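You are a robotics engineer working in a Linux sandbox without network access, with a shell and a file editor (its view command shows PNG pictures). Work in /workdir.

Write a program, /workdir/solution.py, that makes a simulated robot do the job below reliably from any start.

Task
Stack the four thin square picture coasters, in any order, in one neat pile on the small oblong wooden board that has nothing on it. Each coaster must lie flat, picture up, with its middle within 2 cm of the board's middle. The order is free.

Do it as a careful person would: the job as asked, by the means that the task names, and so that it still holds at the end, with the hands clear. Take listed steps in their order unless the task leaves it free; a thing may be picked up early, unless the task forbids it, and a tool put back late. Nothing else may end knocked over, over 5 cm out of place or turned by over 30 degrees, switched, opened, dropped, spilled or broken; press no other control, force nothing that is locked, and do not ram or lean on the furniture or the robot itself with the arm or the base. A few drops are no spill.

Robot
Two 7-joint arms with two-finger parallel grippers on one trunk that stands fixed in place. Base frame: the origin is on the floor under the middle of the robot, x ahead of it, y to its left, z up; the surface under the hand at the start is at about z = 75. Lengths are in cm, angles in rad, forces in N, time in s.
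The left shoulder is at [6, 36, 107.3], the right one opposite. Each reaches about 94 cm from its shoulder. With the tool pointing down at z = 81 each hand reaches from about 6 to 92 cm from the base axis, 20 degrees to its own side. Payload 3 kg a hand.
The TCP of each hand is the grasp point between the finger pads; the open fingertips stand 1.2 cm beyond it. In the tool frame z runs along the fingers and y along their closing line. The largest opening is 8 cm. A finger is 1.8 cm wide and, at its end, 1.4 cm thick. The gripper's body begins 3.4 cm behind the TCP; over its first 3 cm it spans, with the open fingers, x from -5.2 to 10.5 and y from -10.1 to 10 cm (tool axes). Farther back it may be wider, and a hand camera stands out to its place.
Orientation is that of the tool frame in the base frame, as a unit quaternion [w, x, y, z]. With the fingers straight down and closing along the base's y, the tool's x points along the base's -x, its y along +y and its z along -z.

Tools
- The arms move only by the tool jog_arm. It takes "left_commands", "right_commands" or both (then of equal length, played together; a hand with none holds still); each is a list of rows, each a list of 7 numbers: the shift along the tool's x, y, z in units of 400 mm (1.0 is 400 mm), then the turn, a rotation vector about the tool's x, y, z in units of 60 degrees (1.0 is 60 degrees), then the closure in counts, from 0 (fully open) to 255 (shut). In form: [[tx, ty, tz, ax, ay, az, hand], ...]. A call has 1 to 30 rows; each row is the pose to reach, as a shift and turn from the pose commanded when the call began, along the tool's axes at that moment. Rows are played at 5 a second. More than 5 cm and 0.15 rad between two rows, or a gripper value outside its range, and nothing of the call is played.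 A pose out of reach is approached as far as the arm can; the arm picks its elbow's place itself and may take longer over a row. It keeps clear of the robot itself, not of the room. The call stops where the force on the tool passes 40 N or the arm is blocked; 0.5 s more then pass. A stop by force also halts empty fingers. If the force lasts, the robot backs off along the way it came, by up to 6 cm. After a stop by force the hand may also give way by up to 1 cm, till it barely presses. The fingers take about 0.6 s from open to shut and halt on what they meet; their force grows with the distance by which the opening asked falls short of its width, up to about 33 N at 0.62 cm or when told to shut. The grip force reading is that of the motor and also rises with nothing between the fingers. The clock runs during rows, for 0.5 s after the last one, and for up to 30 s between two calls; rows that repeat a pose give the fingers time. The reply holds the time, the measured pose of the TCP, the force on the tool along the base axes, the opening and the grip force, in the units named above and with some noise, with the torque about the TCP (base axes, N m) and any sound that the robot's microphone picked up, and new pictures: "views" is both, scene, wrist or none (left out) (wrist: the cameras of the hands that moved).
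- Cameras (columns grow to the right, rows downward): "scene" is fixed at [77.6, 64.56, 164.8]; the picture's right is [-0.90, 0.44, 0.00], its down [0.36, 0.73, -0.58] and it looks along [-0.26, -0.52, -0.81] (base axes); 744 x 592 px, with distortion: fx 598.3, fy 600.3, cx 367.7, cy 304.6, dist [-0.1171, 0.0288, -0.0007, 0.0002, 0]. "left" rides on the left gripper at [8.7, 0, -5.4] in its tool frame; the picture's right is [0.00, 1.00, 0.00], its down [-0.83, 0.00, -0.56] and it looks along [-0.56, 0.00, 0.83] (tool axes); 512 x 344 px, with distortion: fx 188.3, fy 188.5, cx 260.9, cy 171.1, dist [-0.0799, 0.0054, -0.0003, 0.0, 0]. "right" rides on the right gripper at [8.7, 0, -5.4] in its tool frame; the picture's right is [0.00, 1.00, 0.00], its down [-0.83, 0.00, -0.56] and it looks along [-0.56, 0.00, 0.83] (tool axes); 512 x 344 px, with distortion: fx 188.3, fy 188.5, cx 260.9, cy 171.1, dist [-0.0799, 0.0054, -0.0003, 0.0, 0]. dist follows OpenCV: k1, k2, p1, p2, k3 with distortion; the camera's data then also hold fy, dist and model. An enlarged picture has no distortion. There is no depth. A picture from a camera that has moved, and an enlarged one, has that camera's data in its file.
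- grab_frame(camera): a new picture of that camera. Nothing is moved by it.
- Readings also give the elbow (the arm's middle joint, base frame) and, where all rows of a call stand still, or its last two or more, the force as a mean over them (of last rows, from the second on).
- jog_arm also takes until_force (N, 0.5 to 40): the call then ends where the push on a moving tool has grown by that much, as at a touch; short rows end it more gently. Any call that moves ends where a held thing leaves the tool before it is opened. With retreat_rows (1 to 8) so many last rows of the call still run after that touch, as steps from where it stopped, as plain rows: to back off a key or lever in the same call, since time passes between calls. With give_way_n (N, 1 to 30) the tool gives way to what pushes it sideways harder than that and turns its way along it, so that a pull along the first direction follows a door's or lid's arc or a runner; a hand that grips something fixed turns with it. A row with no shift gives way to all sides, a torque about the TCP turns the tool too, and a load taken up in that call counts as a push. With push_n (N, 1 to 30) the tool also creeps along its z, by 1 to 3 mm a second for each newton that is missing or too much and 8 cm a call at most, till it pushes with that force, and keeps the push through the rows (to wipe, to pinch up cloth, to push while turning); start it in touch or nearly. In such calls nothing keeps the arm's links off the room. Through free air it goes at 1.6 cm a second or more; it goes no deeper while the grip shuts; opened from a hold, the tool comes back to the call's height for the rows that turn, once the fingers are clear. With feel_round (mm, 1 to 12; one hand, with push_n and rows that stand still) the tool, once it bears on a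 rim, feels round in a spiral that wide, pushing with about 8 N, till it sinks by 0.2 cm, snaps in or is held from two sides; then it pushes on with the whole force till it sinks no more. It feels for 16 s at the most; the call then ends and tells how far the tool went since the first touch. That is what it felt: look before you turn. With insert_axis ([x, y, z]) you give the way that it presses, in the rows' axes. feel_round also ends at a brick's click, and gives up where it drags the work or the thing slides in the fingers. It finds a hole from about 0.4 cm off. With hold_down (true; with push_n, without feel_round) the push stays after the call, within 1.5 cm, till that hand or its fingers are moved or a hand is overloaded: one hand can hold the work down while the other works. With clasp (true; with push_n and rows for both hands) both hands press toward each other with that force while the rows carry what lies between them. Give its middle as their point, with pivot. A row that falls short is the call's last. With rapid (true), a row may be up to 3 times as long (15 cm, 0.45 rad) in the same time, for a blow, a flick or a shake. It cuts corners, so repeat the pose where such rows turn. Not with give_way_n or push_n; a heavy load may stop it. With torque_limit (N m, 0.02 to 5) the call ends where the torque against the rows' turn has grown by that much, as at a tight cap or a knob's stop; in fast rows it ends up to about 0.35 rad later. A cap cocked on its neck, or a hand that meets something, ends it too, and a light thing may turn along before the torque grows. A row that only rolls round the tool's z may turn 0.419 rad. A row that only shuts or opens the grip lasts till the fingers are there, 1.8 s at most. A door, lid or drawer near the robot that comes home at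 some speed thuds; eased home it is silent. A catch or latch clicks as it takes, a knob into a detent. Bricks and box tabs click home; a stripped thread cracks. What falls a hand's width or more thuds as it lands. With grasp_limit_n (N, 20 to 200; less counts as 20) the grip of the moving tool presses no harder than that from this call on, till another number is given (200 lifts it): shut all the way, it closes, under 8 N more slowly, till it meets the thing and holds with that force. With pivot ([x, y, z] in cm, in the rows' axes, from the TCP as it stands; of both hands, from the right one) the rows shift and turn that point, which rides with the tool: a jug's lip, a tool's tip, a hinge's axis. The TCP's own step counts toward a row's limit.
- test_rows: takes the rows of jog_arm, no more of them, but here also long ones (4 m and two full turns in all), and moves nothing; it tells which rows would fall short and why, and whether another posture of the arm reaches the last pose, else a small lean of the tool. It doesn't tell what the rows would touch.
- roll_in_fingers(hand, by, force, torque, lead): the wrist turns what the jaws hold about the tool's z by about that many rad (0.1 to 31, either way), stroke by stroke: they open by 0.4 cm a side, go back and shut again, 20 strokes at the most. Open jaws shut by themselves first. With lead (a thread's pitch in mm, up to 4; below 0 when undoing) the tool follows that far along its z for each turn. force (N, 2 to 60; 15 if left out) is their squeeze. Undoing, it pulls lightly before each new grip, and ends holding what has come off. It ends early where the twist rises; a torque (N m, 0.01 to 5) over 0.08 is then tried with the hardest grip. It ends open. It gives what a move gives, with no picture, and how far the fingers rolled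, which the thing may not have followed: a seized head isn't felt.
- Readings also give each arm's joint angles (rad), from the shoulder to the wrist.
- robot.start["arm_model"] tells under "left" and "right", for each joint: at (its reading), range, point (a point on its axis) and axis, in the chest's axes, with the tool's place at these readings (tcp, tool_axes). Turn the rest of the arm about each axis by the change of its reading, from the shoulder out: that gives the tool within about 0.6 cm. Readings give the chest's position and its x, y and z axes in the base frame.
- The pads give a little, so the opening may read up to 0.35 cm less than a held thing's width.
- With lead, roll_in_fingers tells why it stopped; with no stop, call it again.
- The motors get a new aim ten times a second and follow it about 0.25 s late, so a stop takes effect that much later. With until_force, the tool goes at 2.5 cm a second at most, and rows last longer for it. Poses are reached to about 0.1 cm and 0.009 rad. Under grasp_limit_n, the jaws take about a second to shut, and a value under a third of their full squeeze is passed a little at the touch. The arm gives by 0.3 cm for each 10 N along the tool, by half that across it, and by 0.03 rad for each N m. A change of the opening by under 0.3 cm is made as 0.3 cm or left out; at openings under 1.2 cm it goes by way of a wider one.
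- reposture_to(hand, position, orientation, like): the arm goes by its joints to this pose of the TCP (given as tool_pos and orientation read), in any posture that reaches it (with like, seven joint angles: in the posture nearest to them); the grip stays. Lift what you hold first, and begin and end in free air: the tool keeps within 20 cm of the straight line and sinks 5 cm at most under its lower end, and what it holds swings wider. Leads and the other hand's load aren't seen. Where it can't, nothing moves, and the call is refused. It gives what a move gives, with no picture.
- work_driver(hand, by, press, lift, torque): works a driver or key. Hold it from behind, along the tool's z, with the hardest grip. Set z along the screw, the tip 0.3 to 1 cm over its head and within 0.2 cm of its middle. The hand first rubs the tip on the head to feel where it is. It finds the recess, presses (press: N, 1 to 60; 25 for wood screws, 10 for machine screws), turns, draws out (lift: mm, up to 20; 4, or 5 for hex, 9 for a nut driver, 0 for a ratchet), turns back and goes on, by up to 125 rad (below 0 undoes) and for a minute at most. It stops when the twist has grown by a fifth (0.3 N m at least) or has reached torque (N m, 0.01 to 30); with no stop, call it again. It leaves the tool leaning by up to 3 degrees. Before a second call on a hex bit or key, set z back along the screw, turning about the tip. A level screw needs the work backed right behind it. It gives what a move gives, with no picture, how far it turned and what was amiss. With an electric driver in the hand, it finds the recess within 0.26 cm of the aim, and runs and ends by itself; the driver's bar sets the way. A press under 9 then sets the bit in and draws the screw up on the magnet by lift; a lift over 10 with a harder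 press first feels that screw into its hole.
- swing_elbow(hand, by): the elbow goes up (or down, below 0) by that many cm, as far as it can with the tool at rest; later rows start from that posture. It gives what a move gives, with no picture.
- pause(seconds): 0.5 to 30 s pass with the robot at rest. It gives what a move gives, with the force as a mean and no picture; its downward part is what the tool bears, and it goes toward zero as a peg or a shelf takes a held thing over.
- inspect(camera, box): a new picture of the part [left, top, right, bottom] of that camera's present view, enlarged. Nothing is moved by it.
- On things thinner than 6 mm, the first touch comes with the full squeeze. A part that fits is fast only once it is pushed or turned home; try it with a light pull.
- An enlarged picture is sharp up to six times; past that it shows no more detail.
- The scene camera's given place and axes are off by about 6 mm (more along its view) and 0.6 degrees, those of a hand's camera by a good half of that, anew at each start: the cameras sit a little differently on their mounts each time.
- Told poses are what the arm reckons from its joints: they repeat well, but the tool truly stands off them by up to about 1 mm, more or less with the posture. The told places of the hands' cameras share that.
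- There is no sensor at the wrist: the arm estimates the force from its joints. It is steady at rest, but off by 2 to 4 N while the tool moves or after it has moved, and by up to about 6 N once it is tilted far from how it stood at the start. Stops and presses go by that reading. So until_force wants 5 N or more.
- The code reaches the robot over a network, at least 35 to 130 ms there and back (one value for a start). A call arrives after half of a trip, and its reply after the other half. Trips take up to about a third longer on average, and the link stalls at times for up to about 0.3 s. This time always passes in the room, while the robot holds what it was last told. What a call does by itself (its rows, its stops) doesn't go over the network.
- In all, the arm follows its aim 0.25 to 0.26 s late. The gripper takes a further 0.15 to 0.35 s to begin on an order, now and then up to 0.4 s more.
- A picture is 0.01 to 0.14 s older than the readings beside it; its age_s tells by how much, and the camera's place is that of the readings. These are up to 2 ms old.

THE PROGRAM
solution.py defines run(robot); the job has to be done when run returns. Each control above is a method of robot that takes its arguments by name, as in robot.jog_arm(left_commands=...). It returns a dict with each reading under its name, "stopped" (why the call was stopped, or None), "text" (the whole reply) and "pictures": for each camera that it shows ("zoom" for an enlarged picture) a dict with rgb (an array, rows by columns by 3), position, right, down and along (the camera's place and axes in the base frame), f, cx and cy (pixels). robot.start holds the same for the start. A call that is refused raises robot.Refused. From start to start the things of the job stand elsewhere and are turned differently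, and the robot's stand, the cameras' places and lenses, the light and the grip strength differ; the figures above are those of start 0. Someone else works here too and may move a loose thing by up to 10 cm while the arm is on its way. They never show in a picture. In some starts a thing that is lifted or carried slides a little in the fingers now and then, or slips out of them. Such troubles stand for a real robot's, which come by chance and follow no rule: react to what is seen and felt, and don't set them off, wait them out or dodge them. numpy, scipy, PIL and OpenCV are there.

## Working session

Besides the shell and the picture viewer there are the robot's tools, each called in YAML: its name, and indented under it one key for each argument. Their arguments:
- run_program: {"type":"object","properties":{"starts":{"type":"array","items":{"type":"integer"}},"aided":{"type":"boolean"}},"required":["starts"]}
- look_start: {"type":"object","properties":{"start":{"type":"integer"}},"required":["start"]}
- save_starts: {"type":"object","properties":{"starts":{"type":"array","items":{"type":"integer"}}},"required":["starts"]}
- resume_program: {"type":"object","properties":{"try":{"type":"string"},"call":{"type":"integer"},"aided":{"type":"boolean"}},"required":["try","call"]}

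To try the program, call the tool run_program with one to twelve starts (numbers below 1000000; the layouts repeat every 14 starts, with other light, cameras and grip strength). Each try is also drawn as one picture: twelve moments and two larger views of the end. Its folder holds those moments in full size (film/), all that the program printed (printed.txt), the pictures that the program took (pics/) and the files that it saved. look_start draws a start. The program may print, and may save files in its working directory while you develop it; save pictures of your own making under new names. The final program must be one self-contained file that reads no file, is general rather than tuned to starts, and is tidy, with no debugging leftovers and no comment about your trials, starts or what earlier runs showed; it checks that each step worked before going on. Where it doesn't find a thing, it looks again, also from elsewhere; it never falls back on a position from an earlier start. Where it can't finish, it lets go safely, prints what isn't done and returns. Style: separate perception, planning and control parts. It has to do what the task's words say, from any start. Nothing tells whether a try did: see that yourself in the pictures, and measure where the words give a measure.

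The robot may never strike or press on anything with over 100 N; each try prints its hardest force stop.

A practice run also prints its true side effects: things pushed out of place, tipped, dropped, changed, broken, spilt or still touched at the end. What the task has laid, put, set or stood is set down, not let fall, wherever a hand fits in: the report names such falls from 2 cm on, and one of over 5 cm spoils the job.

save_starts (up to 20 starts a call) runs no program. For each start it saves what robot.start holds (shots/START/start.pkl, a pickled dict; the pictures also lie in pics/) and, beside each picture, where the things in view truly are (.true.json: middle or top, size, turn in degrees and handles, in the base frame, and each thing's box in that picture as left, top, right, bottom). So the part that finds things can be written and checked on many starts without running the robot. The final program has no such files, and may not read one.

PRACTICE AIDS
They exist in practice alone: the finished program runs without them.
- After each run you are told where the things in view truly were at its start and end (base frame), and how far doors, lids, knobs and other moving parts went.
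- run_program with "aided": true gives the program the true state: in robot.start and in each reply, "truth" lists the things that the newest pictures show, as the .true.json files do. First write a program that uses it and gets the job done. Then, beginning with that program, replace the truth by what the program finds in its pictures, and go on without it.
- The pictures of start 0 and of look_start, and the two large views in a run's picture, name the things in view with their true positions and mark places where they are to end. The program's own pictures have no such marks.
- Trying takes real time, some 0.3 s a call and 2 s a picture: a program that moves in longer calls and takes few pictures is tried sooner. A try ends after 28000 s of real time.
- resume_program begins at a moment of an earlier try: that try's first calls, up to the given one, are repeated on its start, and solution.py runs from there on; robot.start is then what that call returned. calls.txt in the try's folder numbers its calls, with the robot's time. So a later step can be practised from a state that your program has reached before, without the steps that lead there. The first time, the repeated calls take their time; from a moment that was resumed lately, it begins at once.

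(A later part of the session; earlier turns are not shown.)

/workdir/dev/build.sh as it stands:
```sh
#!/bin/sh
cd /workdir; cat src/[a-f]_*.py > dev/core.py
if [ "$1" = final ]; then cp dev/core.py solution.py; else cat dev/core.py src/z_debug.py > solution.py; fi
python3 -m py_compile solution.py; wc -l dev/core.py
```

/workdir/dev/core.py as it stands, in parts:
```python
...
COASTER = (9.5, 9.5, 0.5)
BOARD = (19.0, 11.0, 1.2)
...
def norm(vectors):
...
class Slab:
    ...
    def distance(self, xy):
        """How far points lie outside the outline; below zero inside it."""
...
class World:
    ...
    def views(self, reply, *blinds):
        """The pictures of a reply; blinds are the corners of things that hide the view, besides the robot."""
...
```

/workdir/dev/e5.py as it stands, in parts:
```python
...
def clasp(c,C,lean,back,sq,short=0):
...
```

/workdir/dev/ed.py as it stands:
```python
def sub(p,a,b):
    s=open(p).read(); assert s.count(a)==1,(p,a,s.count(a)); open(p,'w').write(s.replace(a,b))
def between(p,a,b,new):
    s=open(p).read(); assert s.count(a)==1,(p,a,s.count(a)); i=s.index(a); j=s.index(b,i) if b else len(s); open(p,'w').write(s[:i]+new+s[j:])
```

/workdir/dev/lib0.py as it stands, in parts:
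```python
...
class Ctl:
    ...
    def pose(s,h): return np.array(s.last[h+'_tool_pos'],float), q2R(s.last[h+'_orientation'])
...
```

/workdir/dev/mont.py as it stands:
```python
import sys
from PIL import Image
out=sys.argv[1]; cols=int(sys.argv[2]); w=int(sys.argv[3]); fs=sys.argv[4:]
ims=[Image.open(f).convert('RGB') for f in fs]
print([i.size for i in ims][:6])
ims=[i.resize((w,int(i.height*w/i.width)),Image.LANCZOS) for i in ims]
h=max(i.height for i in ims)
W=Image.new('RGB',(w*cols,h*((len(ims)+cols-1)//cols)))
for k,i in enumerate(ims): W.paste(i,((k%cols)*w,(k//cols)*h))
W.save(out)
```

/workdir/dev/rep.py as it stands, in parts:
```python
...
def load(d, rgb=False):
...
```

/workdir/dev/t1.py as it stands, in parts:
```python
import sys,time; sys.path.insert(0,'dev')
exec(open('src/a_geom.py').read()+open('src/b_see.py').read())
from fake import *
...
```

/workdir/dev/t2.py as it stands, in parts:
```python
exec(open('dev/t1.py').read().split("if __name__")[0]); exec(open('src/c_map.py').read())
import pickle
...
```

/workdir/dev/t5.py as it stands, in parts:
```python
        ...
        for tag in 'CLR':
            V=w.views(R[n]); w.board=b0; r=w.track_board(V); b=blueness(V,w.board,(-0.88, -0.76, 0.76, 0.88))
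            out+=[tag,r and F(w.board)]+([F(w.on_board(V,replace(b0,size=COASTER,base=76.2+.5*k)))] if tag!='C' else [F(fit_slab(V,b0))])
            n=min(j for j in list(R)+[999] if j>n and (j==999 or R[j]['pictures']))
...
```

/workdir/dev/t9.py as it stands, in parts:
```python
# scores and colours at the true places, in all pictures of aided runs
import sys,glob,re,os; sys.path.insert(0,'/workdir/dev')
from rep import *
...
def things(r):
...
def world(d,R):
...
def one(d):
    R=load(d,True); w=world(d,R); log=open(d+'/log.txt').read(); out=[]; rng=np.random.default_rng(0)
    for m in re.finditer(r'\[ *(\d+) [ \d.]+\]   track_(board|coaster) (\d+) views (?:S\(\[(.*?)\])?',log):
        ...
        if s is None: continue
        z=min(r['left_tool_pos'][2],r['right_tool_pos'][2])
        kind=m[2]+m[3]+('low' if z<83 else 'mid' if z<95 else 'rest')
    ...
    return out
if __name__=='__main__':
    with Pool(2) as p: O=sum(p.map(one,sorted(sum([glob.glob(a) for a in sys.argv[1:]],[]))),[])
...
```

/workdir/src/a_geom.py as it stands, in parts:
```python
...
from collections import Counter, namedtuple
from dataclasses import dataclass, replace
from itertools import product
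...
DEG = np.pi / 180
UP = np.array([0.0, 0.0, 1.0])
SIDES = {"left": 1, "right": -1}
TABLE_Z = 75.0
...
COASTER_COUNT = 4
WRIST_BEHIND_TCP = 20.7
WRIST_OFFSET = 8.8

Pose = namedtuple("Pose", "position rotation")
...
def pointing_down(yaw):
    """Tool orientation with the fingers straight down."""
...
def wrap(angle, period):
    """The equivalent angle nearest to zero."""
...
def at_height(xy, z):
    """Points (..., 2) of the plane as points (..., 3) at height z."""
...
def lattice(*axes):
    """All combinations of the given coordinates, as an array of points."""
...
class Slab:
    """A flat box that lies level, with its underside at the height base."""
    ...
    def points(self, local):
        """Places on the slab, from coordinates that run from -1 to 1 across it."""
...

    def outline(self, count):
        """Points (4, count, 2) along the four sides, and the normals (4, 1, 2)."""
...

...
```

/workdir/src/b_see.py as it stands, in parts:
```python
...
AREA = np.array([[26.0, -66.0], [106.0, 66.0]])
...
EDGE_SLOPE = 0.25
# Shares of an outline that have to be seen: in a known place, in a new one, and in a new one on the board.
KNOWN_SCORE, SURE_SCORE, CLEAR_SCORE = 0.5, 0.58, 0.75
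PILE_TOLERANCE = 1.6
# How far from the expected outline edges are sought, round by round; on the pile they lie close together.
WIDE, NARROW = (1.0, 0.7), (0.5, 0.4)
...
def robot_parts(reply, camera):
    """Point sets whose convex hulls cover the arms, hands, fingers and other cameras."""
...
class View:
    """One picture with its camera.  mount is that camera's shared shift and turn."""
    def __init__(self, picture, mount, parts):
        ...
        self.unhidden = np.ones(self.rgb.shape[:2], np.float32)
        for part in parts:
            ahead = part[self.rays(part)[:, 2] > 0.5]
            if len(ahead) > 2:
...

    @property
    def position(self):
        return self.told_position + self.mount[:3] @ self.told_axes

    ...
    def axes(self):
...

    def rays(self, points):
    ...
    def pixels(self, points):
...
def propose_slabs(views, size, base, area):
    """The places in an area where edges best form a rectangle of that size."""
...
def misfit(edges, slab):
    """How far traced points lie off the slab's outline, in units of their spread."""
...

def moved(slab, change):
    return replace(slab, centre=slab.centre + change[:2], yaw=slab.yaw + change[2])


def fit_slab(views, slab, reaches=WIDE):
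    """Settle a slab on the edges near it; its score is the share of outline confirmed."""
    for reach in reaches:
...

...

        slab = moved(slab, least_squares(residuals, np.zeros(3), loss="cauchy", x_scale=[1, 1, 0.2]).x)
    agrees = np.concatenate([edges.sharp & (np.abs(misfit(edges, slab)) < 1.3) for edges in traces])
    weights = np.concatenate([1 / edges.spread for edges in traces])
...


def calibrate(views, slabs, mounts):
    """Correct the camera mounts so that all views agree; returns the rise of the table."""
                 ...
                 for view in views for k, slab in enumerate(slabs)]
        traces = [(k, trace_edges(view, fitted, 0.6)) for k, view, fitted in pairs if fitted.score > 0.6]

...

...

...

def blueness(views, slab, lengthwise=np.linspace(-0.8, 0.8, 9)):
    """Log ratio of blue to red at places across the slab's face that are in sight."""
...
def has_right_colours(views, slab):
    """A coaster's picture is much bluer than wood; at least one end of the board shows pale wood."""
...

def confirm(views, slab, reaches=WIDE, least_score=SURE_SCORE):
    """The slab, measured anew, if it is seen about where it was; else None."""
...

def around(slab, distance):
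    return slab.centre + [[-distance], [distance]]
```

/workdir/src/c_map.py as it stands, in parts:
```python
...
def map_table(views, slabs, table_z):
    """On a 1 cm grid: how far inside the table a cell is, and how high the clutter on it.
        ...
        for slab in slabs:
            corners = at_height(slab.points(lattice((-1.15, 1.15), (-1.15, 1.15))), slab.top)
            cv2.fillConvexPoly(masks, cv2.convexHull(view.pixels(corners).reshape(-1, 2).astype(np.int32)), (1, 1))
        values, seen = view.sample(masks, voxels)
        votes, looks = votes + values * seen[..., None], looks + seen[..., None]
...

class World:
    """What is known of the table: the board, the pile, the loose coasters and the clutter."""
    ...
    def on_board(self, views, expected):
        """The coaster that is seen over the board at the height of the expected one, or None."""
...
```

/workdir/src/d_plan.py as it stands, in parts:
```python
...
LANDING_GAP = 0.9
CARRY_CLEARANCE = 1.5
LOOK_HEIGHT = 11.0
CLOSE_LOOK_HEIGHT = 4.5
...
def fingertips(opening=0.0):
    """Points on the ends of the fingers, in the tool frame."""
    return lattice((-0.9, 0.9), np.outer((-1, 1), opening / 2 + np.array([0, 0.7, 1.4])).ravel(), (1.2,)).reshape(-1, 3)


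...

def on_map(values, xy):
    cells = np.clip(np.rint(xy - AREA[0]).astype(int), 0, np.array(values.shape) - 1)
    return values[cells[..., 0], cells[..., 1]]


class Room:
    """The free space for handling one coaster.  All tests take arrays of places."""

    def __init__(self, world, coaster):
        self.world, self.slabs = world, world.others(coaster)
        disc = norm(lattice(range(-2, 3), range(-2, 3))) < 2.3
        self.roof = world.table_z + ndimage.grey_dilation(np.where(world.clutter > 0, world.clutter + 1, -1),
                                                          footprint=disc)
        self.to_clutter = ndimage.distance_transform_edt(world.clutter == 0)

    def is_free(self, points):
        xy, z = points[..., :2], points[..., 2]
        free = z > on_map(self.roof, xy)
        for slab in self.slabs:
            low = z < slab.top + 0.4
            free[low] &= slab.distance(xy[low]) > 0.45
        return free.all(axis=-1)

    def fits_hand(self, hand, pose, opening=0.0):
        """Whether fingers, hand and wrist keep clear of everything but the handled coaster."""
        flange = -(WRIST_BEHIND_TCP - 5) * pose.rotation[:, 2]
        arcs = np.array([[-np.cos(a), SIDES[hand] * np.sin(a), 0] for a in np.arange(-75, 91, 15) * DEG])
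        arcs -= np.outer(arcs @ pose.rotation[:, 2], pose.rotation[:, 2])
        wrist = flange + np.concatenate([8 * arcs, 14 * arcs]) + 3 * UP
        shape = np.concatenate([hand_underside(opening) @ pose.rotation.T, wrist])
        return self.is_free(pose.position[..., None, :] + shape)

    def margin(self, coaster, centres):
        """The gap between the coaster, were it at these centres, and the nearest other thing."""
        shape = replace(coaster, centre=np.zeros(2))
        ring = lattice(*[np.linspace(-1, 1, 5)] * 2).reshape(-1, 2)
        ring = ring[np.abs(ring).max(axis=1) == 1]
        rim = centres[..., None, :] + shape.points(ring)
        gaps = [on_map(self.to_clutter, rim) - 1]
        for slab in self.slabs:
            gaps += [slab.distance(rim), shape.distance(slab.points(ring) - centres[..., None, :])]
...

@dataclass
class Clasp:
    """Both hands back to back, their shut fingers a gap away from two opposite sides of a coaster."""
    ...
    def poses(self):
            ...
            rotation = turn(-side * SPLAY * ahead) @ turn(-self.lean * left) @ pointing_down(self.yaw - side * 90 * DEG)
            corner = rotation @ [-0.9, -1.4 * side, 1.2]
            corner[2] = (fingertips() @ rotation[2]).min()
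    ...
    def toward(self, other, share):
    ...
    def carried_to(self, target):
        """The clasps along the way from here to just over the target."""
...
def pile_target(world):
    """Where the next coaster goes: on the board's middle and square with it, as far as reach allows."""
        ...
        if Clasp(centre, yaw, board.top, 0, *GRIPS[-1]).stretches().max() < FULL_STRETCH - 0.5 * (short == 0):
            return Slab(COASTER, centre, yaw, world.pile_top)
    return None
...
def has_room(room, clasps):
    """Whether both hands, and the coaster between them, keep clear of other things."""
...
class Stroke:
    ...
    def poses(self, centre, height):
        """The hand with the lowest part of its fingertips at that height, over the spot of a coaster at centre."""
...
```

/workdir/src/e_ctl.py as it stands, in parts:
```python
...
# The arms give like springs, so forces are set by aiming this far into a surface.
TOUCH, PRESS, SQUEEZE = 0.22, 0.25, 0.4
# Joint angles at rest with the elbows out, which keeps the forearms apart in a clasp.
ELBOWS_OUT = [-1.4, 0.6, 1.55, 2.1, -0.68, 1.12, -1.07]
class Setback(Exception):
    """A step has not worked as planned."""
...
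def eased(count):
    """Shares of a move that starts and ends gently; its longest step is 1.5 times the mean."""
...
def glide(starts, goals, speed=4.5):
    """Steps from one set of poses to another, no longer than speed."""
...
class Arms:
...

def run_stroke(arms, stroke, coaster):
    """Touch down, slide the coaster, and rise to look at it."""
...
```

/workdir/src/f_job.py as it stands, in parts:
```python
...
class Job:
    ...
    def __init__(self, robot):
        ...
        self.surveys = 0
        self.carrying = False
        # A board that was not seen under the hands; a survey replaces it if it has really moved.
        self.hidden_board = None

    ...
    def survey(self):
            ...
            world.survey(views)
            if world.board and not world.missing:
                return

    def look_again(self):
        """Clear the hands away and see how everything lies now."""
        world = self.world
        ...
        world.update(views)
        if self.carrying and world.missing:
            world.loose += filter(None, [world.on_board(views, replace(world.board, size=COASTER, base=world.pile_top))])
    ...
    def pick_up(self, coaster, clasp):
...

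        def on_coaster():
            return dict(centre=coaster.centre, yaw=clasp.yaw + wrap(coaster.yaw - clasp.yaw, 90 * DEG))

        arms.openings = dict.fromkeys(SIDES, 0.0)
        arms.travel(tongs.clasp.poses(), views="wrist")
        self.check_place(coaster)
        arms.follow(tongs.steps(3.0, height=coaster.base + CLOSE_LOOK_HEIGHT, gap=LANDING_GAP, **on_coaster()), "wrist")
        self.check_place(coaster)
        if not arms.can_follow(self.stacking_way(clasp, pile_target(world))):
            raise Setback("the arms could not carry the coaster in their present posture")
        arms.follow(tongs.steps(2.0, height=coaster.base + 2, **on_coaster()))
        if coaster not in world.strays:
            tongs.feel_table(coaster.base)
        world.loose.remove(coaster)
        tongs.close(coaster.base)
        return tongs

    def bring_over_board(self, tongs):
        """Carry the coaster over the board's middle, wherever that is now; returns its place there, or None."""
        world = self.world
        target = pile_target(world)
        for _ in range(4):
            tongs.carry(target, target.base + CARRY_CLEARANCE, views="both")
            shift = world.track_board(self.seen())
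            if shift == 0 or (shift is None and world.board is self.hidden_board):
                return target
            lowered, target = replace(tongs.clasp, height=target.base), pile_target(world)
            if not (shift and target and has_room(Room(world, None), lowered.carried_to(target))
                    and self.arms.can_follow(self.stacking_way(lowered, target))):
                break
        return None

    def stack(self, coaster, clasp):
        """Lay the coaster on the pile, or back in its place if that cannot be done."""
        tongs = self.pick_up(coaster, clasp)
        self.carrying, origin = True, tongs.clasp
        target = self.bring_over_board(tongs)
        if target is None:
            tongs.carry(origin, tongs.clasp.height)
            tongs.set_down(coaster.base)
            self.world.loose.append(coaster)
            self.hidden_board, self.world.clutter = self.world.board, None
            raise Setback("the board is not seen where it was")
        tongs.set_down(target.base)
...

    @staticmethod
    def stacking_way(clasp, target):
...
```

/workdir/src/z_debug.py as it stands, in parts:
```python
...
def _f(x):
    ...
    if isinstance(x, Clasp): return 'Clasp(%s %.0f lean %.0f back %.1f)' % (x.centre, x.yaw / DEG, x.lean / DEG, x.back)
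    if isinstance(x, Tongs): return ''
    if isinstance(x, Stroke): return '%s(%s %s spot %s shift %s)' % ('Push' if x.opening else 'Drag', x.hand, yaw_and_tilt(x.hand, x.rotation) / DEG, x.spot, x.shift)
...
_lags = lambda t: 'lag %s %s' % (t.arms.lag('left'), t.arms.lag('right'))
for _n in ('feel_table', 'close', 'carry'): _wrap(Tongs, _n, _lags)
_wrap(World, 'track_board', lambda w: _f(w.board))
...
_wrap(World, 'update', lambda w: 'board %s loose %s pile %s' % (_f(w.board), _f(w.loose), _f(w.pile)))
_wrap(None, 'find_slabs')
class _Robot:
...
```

```bash
cd /workdir && python3 - <<'E'
import sys; sys.path.insert(0,'dev')
from ed import *
between('src/b_see.py','    agrees = np.concatenate','def calibrate','''    return replace(slab, score=agreement(traces, slab))


''')
sub('src/b_see.py','''def moved(slab, change):''','''def agreement(traces, slab):
    """The share of the slab's outline that traced edges confirm; its weakest side counts extra."""
    agrees = np.concatenate([edges.sharp & (np.abs(misfit(edges, slab)) < 1.3 + 0.1 / edges.spread)
                             for edges in traces])
    weights = 1 / (np.concatenate([edges.spread for edges in traces]) + 0.05)
    sides = np.concatenate([edges.side for edges in traces])
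    confirmed, traced = np.bincount(sides, weights * agrees, 4), np.bincount(sides, weights, 4)
    overall = confirmed.sum() / (traced.sum() + 10)
    return 0.7 * overall + 0.3 * ((confirmed + 7 * overall) / (traced + 7)).min()


def moved(slab, change):''')
sub('src/b_see.py','"""Settle a slab on the edges near it; its score is the share of outline confirmed."""','"""Settle a slab on the edges near it, and score it."""')
E
sh dev/build.sh
cat > dev/t13.py <<'E'
# all proposals, with fitted scores, true or false: survey, rest views, pile tops
import sys; sys.path.insert(0,'/workdir/dev')
from t9 import *
def one(d):
    R=load(d,True); w=world(d,R); log=open(d+'/log.txt').read(); out=[]
    P=[n for n in R if R[n]['pictures']]
    def test(kind,V,T,size,base,area,reaches,n,expected=None):
        T=[t for t in T if t.size==size and abs(t.base-base)<.1]
        F=[fit_slab(V,p,reaches) for p in propose_slabs(V,size,base,area)+([expected] if expected else [])]
        F=[f for f in F if has_right_colours(V,f)]
        for t in T:
            b=max([f for f in F if norm(f.centre-t.centre)<1],key=lambda f:f.score,default=None)
            out.append((kind,1,d[5:],n,b.score if b else 0,norm(b.centre-t.centre) if b else 0,t.centre))
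        for f in F:
            e=min([norm(f.centre-t.centre) for t in T]+[99])
            if e>1: out.append((kind,0,d[5:],n,f.score,e,f.centre))
    V=sum([w.views(R[n]) for n in P[:4]],[]); T=things(R[P[3]])
    test('survey c',V,T,COASTER,75,AREA,WIDE,0); test('survey b',V,T,BOARD,75,AREA,WIDE,0)
    for m in re.finditer(r'\[ *(\d+) [ \d.]+\]   track_board ([23]) views',log):
        n=max(j for j in P if j<=int(m[1])); r=R[n]; T=things(r); V=w.views(r); z=r['left_tool_pos'][2]
        b=next((t for t in T if t.size==BOARD),None)
        if z<83 or not b: continue
        kind='mid' if z<95 else 'rest'
        if z>95: test('rest c',V,T,COASTER,75,AREA,WIDE,n); out=[o for o in out if not(o[0]=='rest c' and o[3]==n and not o[1] and b.distance(o[6])<3)]
        top=max(t.base for t in T)
        if top>76: test('top '+kind,V,T,COASTER,top,around(b,7),NARROW,n,replace(b,size=COASTER,base=top))
    return out
if __name__=='__main__':
    with Pool(2) as p: O=sum(p.map(one,sorted(sum([glob.glob(a) for a in sys.argv[1:]],[]))),[])
    for k in sorted({o[0] for o in O}):
        t=np.array([o[4:6] for o in O if o[0]==k and o[1]]); f=np.array([o[4] for o in O if o[0]==k and not o[1]]+[0])
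        print(k,len(t),'true',np.percentile(t[:,0],[0,5,50]),'err',np.percentile(t[:,1],[50,95,100]),'false',np.percentile(f,[50,95,100]))
        for o in sorted([o for o in O if o[0]==k and o[1] and o[4]<.72],key=lambda o:o[4])[:4]+sorted([o for o in O if o[0]==k and not o[1] and o[4]>.64],key=lambda o:-o[4])[:4]: print('    ',*o[1:4],np.array(o[4:6]),o[6])
E
rm runs/*/mounts.pkl; export OMP_NUM_THREADS=1; time python3 dev/t13.py 'runs/01[45]_*'
```

```text
1247 dev/core.py
rest c 135 true [0.81 0.91 0.97] err [0.18 0.35 0.37] false [0.6  0.8  0.84]
     0 015_start66 81 [ 0.84 99.  ] [ 78.76 -57.91]
     0 014_start56 17 [ 0.83 42.27] [ 83.02 -59.63]
     0 015_start66 18 [ 0.82 43.22] [ 78.76 -57.9 ]
     0 015_start78 42 [ 0.82 38.27] [ 72.81 -64.02]
survey b 16 true [0.92 0.93 0.99] err [0.12 0.2  0.26] false [0.37 0.5  0.54]
survey c 64 true [0.86 0.93 0.99] err [0.15 0.32 0.43] false [0.56 0.76 0.79]
     0 015_start74 0 [0.79 2.53] [45.48 -8.37]
     0 014_start60 0 [0.78 2.64] [45.49 -8.26]
top mid 64 true [0.84 0.95 0.97] err [0.14 0.39 0.47] false [0.57 0.75 0.92]
     0 014_start60 49 [0.92 2.18] [79.46 -4.47]
     0 015_start74 53 [0.92 2.08] [79.21 -4.68]
     0 015_start58 65 [0.91 2.37] [72.01  2.24]
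     0 015_start63 31 [0.8  2.05] [73.66 -1.15]
top rest 76 true [0.75 0.84 0.96] err [0.17 0.36 0.49] false [0.54 0.68 0.88]
     0 015_start62 34 [0.88 1.79] [51.74  3.59]
     0 015_start63 21 [0.72 4.64] [69.11 -3.91]
     0 014_start59 46 [0.7 2.2] [59.93  7.77]
     0 015_start67 22 [0.7  5.03] [61.59  6.95]
real	1m27.763s
user	2m38.365s
sys	0m4.002s
```

```bash
cd /workdir && cp -r src src_v2 && python3 - <<'E'
import sys; sys.path.insert(0,'dev')
from ed import *
# ---- geometry / perception
sub('src/a_geom.py','from dataclasses','from copy import copy\nfrom dataclasses')
sub('src/a_geom.py','''    def outline(self, count):''','''    def corners(self, scale):
        """The eight corners, of a slab that much longer and wider."""
        xy = self.points(lattice((-scale, scale), (-scale, scale))).reshape(-1, 1, 2)
        return at_height(xy, np.array([self.base, self.top])).reshape(-1, 3)

    def outline(self, count):''')
between('src/b_see.py','''        for part in parts:
''','''    @property
    def position''','''        self.hide(parts)

    def hide(self, parts):
        """Count as out of sight what lies behind the convex hulls of these point sets."""
        self.unhidden = self.unhidden.copy()
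        for part in parts:
            ahead = part[self.rays(part)[:, 2] > 0.5]
            if len(ahead) > 2:
                cv2.fillConvexPoly(self.unhidden, cv2.convexHull(self.pixels(ahead).astype(np.int32)), 0)
        return self

''')
between('src/b_see.py','# Shares of an outline that have','PILE_TOL','''# Scores that show a slab: in a known place, in a new one, and beyond doubt.
KNOWN_SCORE, NEW_SCORE, CLEAR_SCORE = 0.68, 0.72, 0.88
''')
between('src/b_see.py','def confirm(','def around','''def confirm(views, slab, reaches, least_score):
    """The slab, measured anew, if it is seen about there; else None."""
    fitted = fit_slab(views, slab, reaches)
    return fitted if fitted.score > least_score and has_right_colours(views, fitted) else None


def find_slabs(views, size, base, area=AREA, reaches=WIDE):
    """All slabs of one kind in an area, the clearest first."""
    confirmed = (confirm(views, slab, reaches, NEW_SCORE) for slab in propose_slabs(views, size, base, area))
    slabs = []
    for slab in sorted(filter(None, confirmed), key=lambda slab: -slab.score):
        if all(norm(slab.centre - other.centre) > 0.7 * size[1] for other in slabs):
            slabs.append(slab)
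    return slabs


def locate(views, expected, area, reaches=WIDE, plausible=None):
    """The slab where it is expected, unless it shows better elsewhere in the area; None if it is not seen."""
    there = confirm(views, expected, reaches, KNOWN_SCORE)
    if there and there.score > CLEAR_SCORE:
        return there
    other = next(filter(plausible, find_slabs(views, expected.size, expected.base, area, reaches)), None)
    return other if there is None or (other and other.score > there.score + 0.08) else there


''')
sub('src/b_see.py','if fitted.score > 0.6]','if fitted.score > KNOWN_SCORE]')
sub('src/c_map.py','''            corners = at_height(slab.points(lattice((-1.15, 1.15), (-1.15, 1.15))), slab.top)
            cv2.fillConvexPoly(masks, cv2.convexHull(view.pixels(corners).reshape(-1, 2).astype(np.int32)), (1, 1))
''','''            cv2.fillConvexPoly(masks, cv2.convexHull(view.pixels(slab.corners(1.15)).astype(np.int32)), (1, 1))
''')
between('src/d_plan.py','def on_map(','class Room','')
between('src/c_map.py','class World:',None,'''def on_map(values, xy):
    cells = np.clip(np.rint(xy - AREA[0]).astype(int), 0, np.array(values.shape) - 1)
    return values[cells[..., 0], cells[..., 1]]


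class World:
    """What is known of the table: the board, the pile, the loose coasters and the clutter."""

    def __init__(self):
        self.mounts = {camera: np.zeros(6) for camera in ("scene", *SIDES)}
        self.table_z = TABLE_Z
        self.board = self.inside = self.clutter = None
        self.pile, self.loose = [], []

    @property
    def missing(self):
        return COASTER_COUNT - len(self.pile) - len(self.loose)

    @property
    def next_place(self):
        """A coaster as it would lie on top of the pile."""
        return replace(self.board, size=COASTER, base=self.board.top + len(self.pile) * COASTER[2])

    @property
    def strays(self):
        """Coasters that lie on the board or the pile, but not as they should."""
        return [coaster for coaster in self.loose if coaster.base > self.table_z + 0.1]

    def others(self, coaster=None):
        return [slab for slab in (self.board, *self.pile, *self.loose) if slab not in (coaster, None)]

    def views(self, reply):
        return [View(picture, self.mounts[camera], robot_parts(reply, camera))
                for camera, picture in reply["pictures"].items()]

    def set_table_height(self, z, doubt):
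        """Take over a measured height, if it differs by more than the doubt in it."""
        if abs(z - self.table_z) > doubt:
            for slab in self.others():
                slab.base += z - self.table_z
            self.table_z = z

    def calibrate(self, views):
        """Calibrate the cameras on the board and the coasters, while all of them lie on the table."""
        marks = (propose_slabs(views, COASTER, self.table_z, AREA)[:COASTER_COUNT]
                 + propose_slabs(views, BOARD, self.table_z, AREA)[:1])
        rise = calibrate(views, [mark for mark in marks if has_right_colours(views, mark)], self.mounts)
        self.set_table_height(TABLE_Z + rise, 0.4)

    def survey(self, views):
        """Find the board and the loose coasters afresh, and map the clutter."""
        if self.board is None or self.track_board(views) is None:
            boards = find_slabs(views, BOARD, self.table_z)
            self.board = min(boards, key=lambda board: np.std(blueness(views, board)), default=None)
        self.loose, self.clutter = self.strays, None
        self.update(views)
        self.inside, self.clutter = map_table(views, self.others(), self.table_z)

    def is_bare_table(self, xy):
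        return ((self.board is None or self.board.distance(xy) > 1)
                and (self.clutter is None or on_map(self.clutter, xy) == 0))

    def update(self, views):
        """Follow the board, the pile and the loose coasters.  A hidden coaster stays where it was seen."""
        if self.board:
            self.track_pile(views)
        found = [slab for slab in find_slabs(views, COASTER, self.table_z) if self.is_bare_table(slab.centre)]
        del self.pile[max(COASTER_COUNT - sum(slab.score > CLEAR_SCORE for slab in found), 0):]
        unseen = [old for old in self.loose if all(norm(old.centre - new.centre) > 8 for new in found)]
        self.loose = (found + unseen)[:COASTER_COUNT - len(self.pile)]

    def track_board(self, views, *held):
        """Look for the board; returns how far it has gone, or None if it is not seen.  The pile rides with it."""
        old, riders = self.board, self.pile + self.strays
        views = [copy(view).hide(slab.corners(1.05) for slab in (*riders, *held)) for view in views]
        new = locate(views, old, around(old, 13), WIDE, lambda board: abs(wrap(board.yaw - old.yaw, np.pi)) < 60 * DEG)
        if new is None:
            return None
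        if norm(new.centre - old.centre) < 0.6:
            return 0.0
        new.yaw = old.yaw + wrap(new.yaw - old.yaw, np.pi)
        for slab in riders:
            slab.centre = new.centre + (slab.centre - old.centre) @ old.axes.T @ new.axes
            slab.yaw += new.yaw - old.yaw
        self.board = new
        return norm(new.centre - old.centre)

    def track_pile(self, views):
        """Tells whether the top coaster is seen on the board's middle; one seen off it is loose again."""
        if self.track_board(views) is None or not self.pile:
            return False
        top = locate(views, self.pile[-1], around(self.board, 8), NARROW)
        if top is None:
            return False
        if norm(top.centre - self.board.centre) < PILE_TOLERANCE:
            self.pile[-1] = top
            return True
        if top.score > CLEAR_SCORE:
            self.pile.pop()
            self.loose.append(top)
        return False

    def find_dropped(self, views):
        """Look on the board and the pile for a coaster that went missing on its way there."""
        for base in {self.board.top, self.next_place.base}:
            for slab in find_slabs(views, COASTER, base, around(self.board, 8), NARROW):
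                is_new = all(norm(slab.centre - other.centre) > 1 for other in self.pile + self.loose)
                if self.missing and is_new and slab.score > CLEAR_SCORE:
                    self.loose.append(slab)

    def track_coaster(self, views, coaster):
        """Look for a loose coaster near its last place; returns how far it has gone, or None if it is not seen."""

        def is_no_other(slab):
            return all(other.distance(slab.centre) > 1 or other.top < slab.top for other in self.others(coaster))

        new = locate(views, coaster, around(coaster, 13), NARROW if coaster in self.strays else WIDE, is_no_other)
        if new is None:
            return None
        shift = norm(new.centre - coaster.centre)
        coaster.centre, coaster.yaw = new.centre, new.yaw
        return shift


''')
sub('src/d_plan.py','Slab(COASTER, centre, yaw, world.pile_top)','replace(world.next_place, centre=centre, yaw=yaw)')
sub('src/d_plan.py','def __init__(self, world, coaster):','def __init__(self, world, coaster=None):')
sub('src/d_plan.py','''@dataclass
class Clasp:''','''def probe_pose(world):
    """A hand and its pose for touching the table in a free place, with the arm neither folded nor straight."""
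    room, grid = Room(world), lattice(range(56, 73, 2), range(8, 33, 2)).reshape(-1, 2)
    spots = np.concatenate([grid, grid * [1, -1]])
    gaps = [on_map(room.to_clutter, spots) - 8, on_map(world.inside, spots)]
    spot = spots[np.argmax(np.min(gaps + [slab.distance(spots) for slab in room.slabs], axis=0))]
    hand = "left" if spot[1] > 0 else "right"
    return hand, Pose(at_height(spot, world.table_z + FINGERTIP), pointing_down(-90 * DEG * SIDES[hand]))


@dataclass
class Clasp:''')
sub('src/a_geom.py','WRIST_BEHIND_TCP = 20.7\n','FINGERTIP = 1.2\nWRIST_BEHIND_TCP = 20.7\n')
sub('src/d_plan.py','''    return lattice((-0.9, 0.9), np.outer((-1, 1), opening / 2 + np.array([0, 0.7, 1.4])).ravel(), (1.2,)).reshape(-1, 3)
''','''    across = opening / 2 + np.array([0, 0.7, 1.4])
    return lattice((-0.9, 0.9), [*-across, *across], (FINGERTIP,)).reshape(-1, 3)
''')
sub('src/d_plan.py','[-0.9, -1.4 * side, 1.2]','[-0.9, -1.4 * side, FINGERTIP]')
# ---- control
sub('src/e_ctl.py','''TOUCH, PRESS, SQUEEZE = 0.22, 0.25, 0.4
''','''PRESS, SQUEEZE = 0.25, 0.4
# Heights of the fingertips over the underside of a coaster that they meet from the side.
CLASP_HEIGHT, PUSH_HEIGHT = 0.17, 0.23
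''')
between('src/e_ctl.py','def run_stroke(',None,'''def feel_table(arms, hand, pose):
    """Touch the table gently where the pose is thought to meet it; returns how much higher it is."""

    def at(rise):
        return {hand: Pose(pose.position + rise * UP, pose.rotation)}

    arms.travel(at(1.5))
    for depth in PRESS * np.arange(1, 5):
        arms.follow(glide(arms.aims, at(0.5 - depth), 0.5) + glide(at(0.5 - depth), at(-depth), 0.1))
        if arms.lag(hand)[2] > 0.12:
            return arms.lag(hand)[2] - depth
    raise Setback("the fingertips do not meet the table")


def run_stroke(arms, stroke, coaster):
    """Come down, slide the coaster, and rise to look at it."""

    def at(offset, height):
        return stroke.poses(coaster.centre + offset, height)

    height, press = (coaster.base + PUSH_HEIGHT, 0) if stroke.opening else (coaster.top - PRESS, PRESS)
    above, near = at(stroke.begin, coaster.top + 1.3), at(stroke.begin, coaster.top + 0.25)
    first, last, lifted = at(stroke.begin, height), at(stroke.end, height), at(stroke.end, coaster.top + 1.3)
    arms.follow(glide(arms.aims, above, 3.0) + glide(above, near, 1.0) + glide(near, first, 0.1 if press else 0.2))
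    if abs(arms.lag(stroke.hand)[2] - press) > 0.18:
        raise Setback("the fingertips do not land as they should")
    if press:
        steps = [at(offset, height) for offset in np.linspace(stroke.begin, stroke.end, int(4 * norm(stroke.end)) + 2)]
    else:
        steps = glide(first, last, 0.8)
    arms.follow(steps + [last] + glide(last, lifted, 0.8) + glide(lifted, at(stroke.shift, coaster.base + LOOK_HEIGHT)),
                views="wrist")


class Tongs:
    """The two hands worked together as one pair of tongs."""

    def __init__(self, arms, clasp):
        self.arms, self.clasp = arms, clasp

    def steps(self, speed, **changes):
        """Steps to a changed clasp, which counts as the present one from here on."""
        old, new = self.clasp, replace(self.clasp, **changes)
        length = max(norm(a.position - b.position) for a, b in zip(old.poses().values(), new.poses().values()))
        count = int(1.5 * max(length / speed, abs(new.yaw - old.yaw) / 0.07)) + 1
        self.clasp = new
        return [old.toward(new, share).poses() for share in eased(count)]

    def hold(self, steps, views="none"):
        """Follow steps after which the coaster has to be between the hands."""
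        self.arms.follow(steps, views)
        if (self.arms.lag("left") - self.arms.lag("right")) @ self.clasp.leftward < 0.5 * SQUEEZE:
            raise Setback("there is nothing between the hands")

    def land(self, coaster):
        """Lower the fingertips on both sides of the coaster."""
        self.arms.follow(self.steps(2.0, height=coaster.top + 1.2, **self.aligned(coaster))
                         + self.steps(1.0, height=coaster.top + 0.25) + self.steps(0.2, height=coaster.base + CLASP_HEIGHT))
        if max(self.arms.lag(hand)[2] for hand in SIDES) > 0.18:
            raise Setback("a fingertip stands on something")

    def aligned(self, coaster):
        """The changes that bring the clasp over the coaster and square with it."""
        return dict(centre=coaster.centre, yaw=self.clasp.yaw + wrap(coaster.yaw - self.clasp.yaw, 90 * DEG))

    def close(self):
        self.hold(self.steps(0.3, gap=-SQUEEZE))

    def carry(self, place, over):
        """Take the coaster, at the height over, to a place, and lower it there without letting go."""
        self.hold(self.steps(0.8, height=over) + self.steps(1.6, centre=place.centre, yaw=place.yaw))
        self.hold(self.steps(0.4, height=place.base + CLASP_HEIGHT + 0.07), views="both")

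    def release(self):
        """Let go of the coaster and rise to look at it."""
        height = self.clasp.height
        self.arms.follow(self.steps(0.4, gap=0.7) + self.steps(1.5, height=height + 2)
                         + self.steps(3.0, height=height + LOOK_HEIGHT, gap=3), views="wrist")


''')
# ---- job
sub('src/f_job.py','''            if world.board and not world.missing:
                return
''','''            if world.board and not world.missing:
                break
        if not self.attempts:
            world.set_table_height(world.table_z + feel_table(self.arms, *probe_pose(world)), 0.12)
''')
between('src/f_job.py','        if self.carrying and world.missing:','        self.carrying = False\n\n    def check_place','''        if self.carrying:
            world.find_dropped(views)
''')
between('src/f_job.py','''
        def on_coaster():''','    @staticmethod','''        arms.openings = dict.fromkeys(SIDES, 0.0)
        arms.travel(tongs.clasp.poses(), views="wrist")
        self.check_place(coaster)
        arms.follow(tongs.steps(3.0, height=coaster.base + CLOSE_LOOK_HEIGHT, gap=LANDING_GAP, **tongs.aligned(coaster)),
                    views="wrist")
        self.check_place(coaster)
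        if not arms.can_follow(self.stacking_way(clasp, pile_target(world))):
            raise Setback("the arms could not carry the coaster in their present posture")
        tongs.land(coaster)
        world.loose.remove(coaster)
        self.carrying = True
        tongs.close()
        return tongs

    def bring_to_pile(self, tongs):
        """Carry the coaster to the board's middle, wherever that is now; returns its place there, or None."""
        world = self.world
        target = pile_target(world)
        for _ in range(4):
            tongs.carry(target, target.base + CARRY_CLEARANCE)
            shift = world.track_board(self.seen(), target)
            if shift == 0 or (shift is None and world.board is self.hidden_board):
                return target
            target = pile_target(world)
            if not (shift and target and has_room(Room(world), tongs.clasp.carried_to(target))
                    and self.arms.can_follow(self.stacking_way(tongs.clasp, target))):
                break
        return None

    def stack(self, coaster, clasp):
        """Lay the coaster on the pile, or back in its place if that cannot be done."""
        world = self.world
        tongs = self.pick_up(coaster, clasp)
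        coaster.yaw = tongs.clasp.yaw
        target = self.bring_to_pile(tongs)
        if target is None:
            tongs.carry(coaster, world.next_place.base + CARRY_CLEARANCE)
        tongs.release()
        self.carrying = False
        if target is None:
            world.loose.append(coaster)
            self.hidden_board, world.clutter = world.board, None
            raise Setback("the board is not seen where it was")
        world.pile.append(target)
        if not world.track_pile(self.seen()):
            raise Setback("the coaster is not seen on the middle of the board")
        self.look_again()

''')
sub('src/z_debug.py',"('feel_table', 'close', 'carry')","('land', 'close', 'carry')")
sub('src/z_debug.py',"_wrap(None, 'find_slabs')","_wrap(None, 'find_slabs'); _wrap(None, 'locate'); _wrap(None, 'feel_table'); _wrap(None, 'calibrate')")
sub('src/z_debug.py',"    if isinstance(x, Tongs): return ''","    if isinstance(x, (Tongs, Arms, dict)) or callable(x) or x in ([] if isinstance(x, (np.ndarray, Pose)) else [WIDE, NARROW]) or getattr(x, 'shape', 0) == (2, 2): return ''")
sub('dev/t5.py','w.on_board(V,replace(b0,size=COASTER,base=76.2+.5*k))','locate(V,replace(b0,size=COASTER,base=76.2+.5*k),around(w.board,8),NARROW)')
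sub('dev/t5.py','r=w.track_board(V);','r=w.track_board(V,replace(b0,size=COASTER,base=76.2+.5*k+1.4*(tag=="C")));')
E
sh dev/build.sh; python3 dev/t5.py 0 8
```

```text
1301 dev/core.py
start 0 board (59.24 4.52) -77.5 s0.99
C 0.0 (59.21 4.67) -78.0 s0.90 L 0.0 (59.10 4.48)  13.2 s0.97 R 0.0 (59.13 4.48)  13.7 s0.92
C 0.0 (59.27 4.62) -77.9 s0.82 L 0.0 (59.78 4.62)  11.8 s0.94 R 0.0 (59.95 4.67)   9.8 s0.93
C 0.0 (59.27 4.67) -77.9 s0.79 L 0.0 (59.41 4.81)  11.8 s0.97 R 0.0 (59.53 4.92)  11.9 s0.90
C 0.0 (59.33 4.45) -78.3 s0.74 L 0.0 (59.59 5.18)  13.0 s0.97 R None (61.74 -3.69)  12.3 s0.96
start 8 board (83.81 3.68) -36.8 s0.96
C (79.82 8.86) -36.1 s0.88 (84.48 3.68) -38.0 s0.30 L (80.20 8.76) -38.0 s0.95 (83.88 3.46) -36.0 s0.98 R (80.21 8.77) -37.8 s0.89 (83.92 3.51) -36.9 s0.98
C (80.02 8.64) -35.6 s0.85 (83.49 4.48) -37.4 s0.35 L (80.17 8.80) -38.0 s0.95 (83.83 3.38) -38.2 s0.98 R (80.22 8.77) -37.9 s0.84 (83.88 3.43) -37.9 s0.98
C None (83.60 4.59) -37.8 s0.32 L (80.22 8.84) -37.8 s0.96 (83.95 3.46) -38.5 s0.98 R (80.22 8.78) -37.8 s0.77 (83.86 3.40) -36.9 s0.98
```

```bash
cd /workdir && grep -v find_slabs runs/010_start0/log.txt | cut -c1-210 | tail -32
```

```text
[135 480.4] NOTE jog_arm None ["left joints allow a turn about the tool's z of: [2.793, -3.491]"]
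[136 480.4] STACK S([55.43 25.72] -10 z75.00 s0.94) Clasp([55.43 25.72] -10 lean 0 back 1.4)
[137 485.8] NOTE jog_arm None ["left joints allow a turn about the tool's z of: [2.618, -3.84]", "right joints allow a turn about the tool's z of: [2.967, -3.665]"]
[138 487.3] NOTE jog_arm None ["left joints allow a turn about the tool's z of: [2.618, -3.84]", "right joints allow a turn about the tool's z of: [2.967, -3.665]"]
[139 488.5] NOTE jog_arm None ["left joints allow a turn about the tool's z of: [2.618, -3.84]", "right joints allow a turn about the tool's z of: [2.967, -3.491]"]
[140 490.9] NOTE jog_arm None ["left joints allow a turn about the tool's z of: [2.618, -3.84]", "right joints allow a turn about the tool's z of: [2.967, -3.491]"]
[140 490.9]   feel_table 75.00 -> None lag [0.08 0.1  0.27] [-0.06 -0.02  0.26]
[141 493.0] NOTE jog_arm None ["left joints allow a turn about the tool's z of: [2.793, -3.665]", "right joints allow a turn about the tool's z of: [2.967, -3.491]"]
[141 493.0]   close 75.00 -> None lag [0.13 0.4  0.01] [-0.03 -0.3  -0.09]
[142 498.8] NOTE jog_arm None ["left joints allow a turn about the tool's z of: [3.491, -3.316]", "right joints allow a turn about the tool's z of: [3.665, -2.967]"]
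[142 498.8]   carry [59.24  4.55] 0.22 77.60 both -> None lag [ 0.09  0.35 -0.12] [ 0.1  -0.38 -0.05]
[143 500.8] NOTE jog_arm None ["left joints allow a turn about the tool's z of: [3.491, -3.316]", "right joints allow a turn about the tool's z of: [3.665, -2.967]"]
[144 503.8] NOTE jog_arm None ["left joints allow a turn about the tool's z of: [3.316, -2.967]", "right joints allow a turn about the tool's z of: [3.84, -2.967]"]
[144 503.8]   stack raised the coaster is not on the middle of the board 
[144 503.8] PRINT Setback: the coaster is not on the middle of the board
[145 507.4] NOTE jog_arm None ["left joints allow a turn about the tool's z of: [2.793, -3.491]", "right joints allow a turn about the tool's z of: [3.491, -2.793]"]
[145 507.4]   update 3 views -> None board S([59.24  4.55] -78 z75.00 s0.99) loose [] pile []
[145 507.4] SURVEY []
[146 512.4] NOTE jog_arm None ["left joints allow a turn about the tool's z of: [4.887, -1.571]", "right joints allow a turn about the tool's z of: [1.571, -4.887]"]
[147 519.8] NOTE jog_arm None ["left joints allow a turn about the tool's z of: [1.745, -4.363]", "right joints allow a turn about the tool's z of: [4.363, -1.745]"]
[148 522.0] NOTE jog_arm None ["left joints allow a turn about the tool's z of: [1.396, -4.712]", "right joints allow a turn about the tool's z of: [4.712, -1.396]"]
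[149 526.8] NOTE jog_arm None ["left joints allow a turn about the tool's z of: [2.793, -3.491]", "right joints allow a turn about the tool's z of: [3.491, -2.793]"]
[150 528.9]   update 7 views -> None board S([59.24  4.55] -78 z75.00 s0.99) loose [] pile []
[151 536.6] NOTE jog_arm None ["left joints allow a turn about the tool's z of: [4.363, -2.094]", "right joints allow a turn about the tool's z of: [2.094, -4.363]"]
[152 539.0] NOTE jog_arm None ["left joints allow a turn about the tool's z of: [4.538, -1.92]", "right joints allow a turn about the tool's z of: [1.92, -4.538]"]
[153 545.6] NOTE jog_arm None ["left joints allow a turn about the tool's z of: [1.92, -3.84]", "right joints allow a turn about the tool's z of: [3.84, -1.92]"]
[154 546.6] NOTE jog_arm None ["left joints allow a turn about the tool's z of: [1.92, -3.84]", "right joints allow a turn about the tool's z of: [3.84, -1.92]"]
[155 549.0] NOTE jog_arm None ["left joints allow a turn about the tool's z of: [1.222, -5.061]", "right joints allow a turn about the tool's z of: [5.061, -1.222]"]
[156 553.8] NOTE jog_arm None ["left joints allow a turn about the tool's z of: [2.793, -3.491]", "right joints allow a turn about the tool's z of: [3.491, -2.793]"]
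[156 553.8]   update 18 views -> None board S([59.24  4.55] -78 z75.00 s0.99) loose [] pile []
[156 553.8] PRINT 0 of 4 coasters are stacked
[156 553.8] real 1655 s, cpu 81 s
```

```bash
cd /workdir && grep -v -e find_slabs -e NOTE runs/010_start0/log.txt | grep -e carry -e PRINT -e update | cut -c1-260 | sed -n 6,12p; python3 - <<'E'
import sys,re,os; sys.path.insert(0,'dev')
from rep import *
d='runs/010_start0'; R=load(d); log=open(d+'/log.txt').read()
n=[int(m[1]) for m in re.finditer(r'\[ *(\d+) [ \d.]+\]   carry \[(.*?)\] (\S+) (\S+) both ->',log)]; print(n); n=n[3]
P=[j for j in R if j>=n and R[j]['pictures']][:3]
os.system('python3 dev/mont.py my/m.png 4 450 '+' '.join(p['file'] for j in P for p in R[j]['pictures'].values()))
E
```

```text
[ 26  99.6]   update 18 views -> None board S([59.24  4.55] -78 z75.00 s0.99) loose [S([71.71 29.69] -19 z75.00 s0.98) S([ 79.79 -17.75] -4 z75.00 s0.93) S([54.75 44.47] -10 z75.00 s0.87)] pile []
[ 47 159.0]   carry [59.24  4.55] 0.22 77.60 both -> None lag [ 0.07  0.34 -0.07] [ 0.17 -0.3  -0.04]
[ 49 163.7] PRINT Setback: the coaster is not on the middle of the board
[ 50 167.3]   update 3 views -> None board S([59.24  4.55] -78 z75.00 s0.99) loose [S([71.7  29.69] -19 z75.00 s0.98) S([54.76 44.47] -9 z75.00 s0.92)] pile []
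[ 55 187.6]   update 7 views -> None board S([59.24  4.55] -78 z75.00 s0.99) loose [S([71.7  29.75] -19 z75.00 s0.93) S([54.71 44.56] -10 z75.00 s0.85)] pile []
[ 61 213.0]   update 18 views -> None board S([59.24  4.55] -78 z75.00 s0.99) loose [S([71.72 29.65] -19 z75.00 s0.97) S([54.79 44.45] -10 z75.00 s0.85)] pile []
[ 71 246.6] PRINT Setback: a coaster is not where it was
[(744, 592), (512, 344), (512, 344), (512, 344), (512, 344), (744, 592)]
[13, 47, 91, 142]
```

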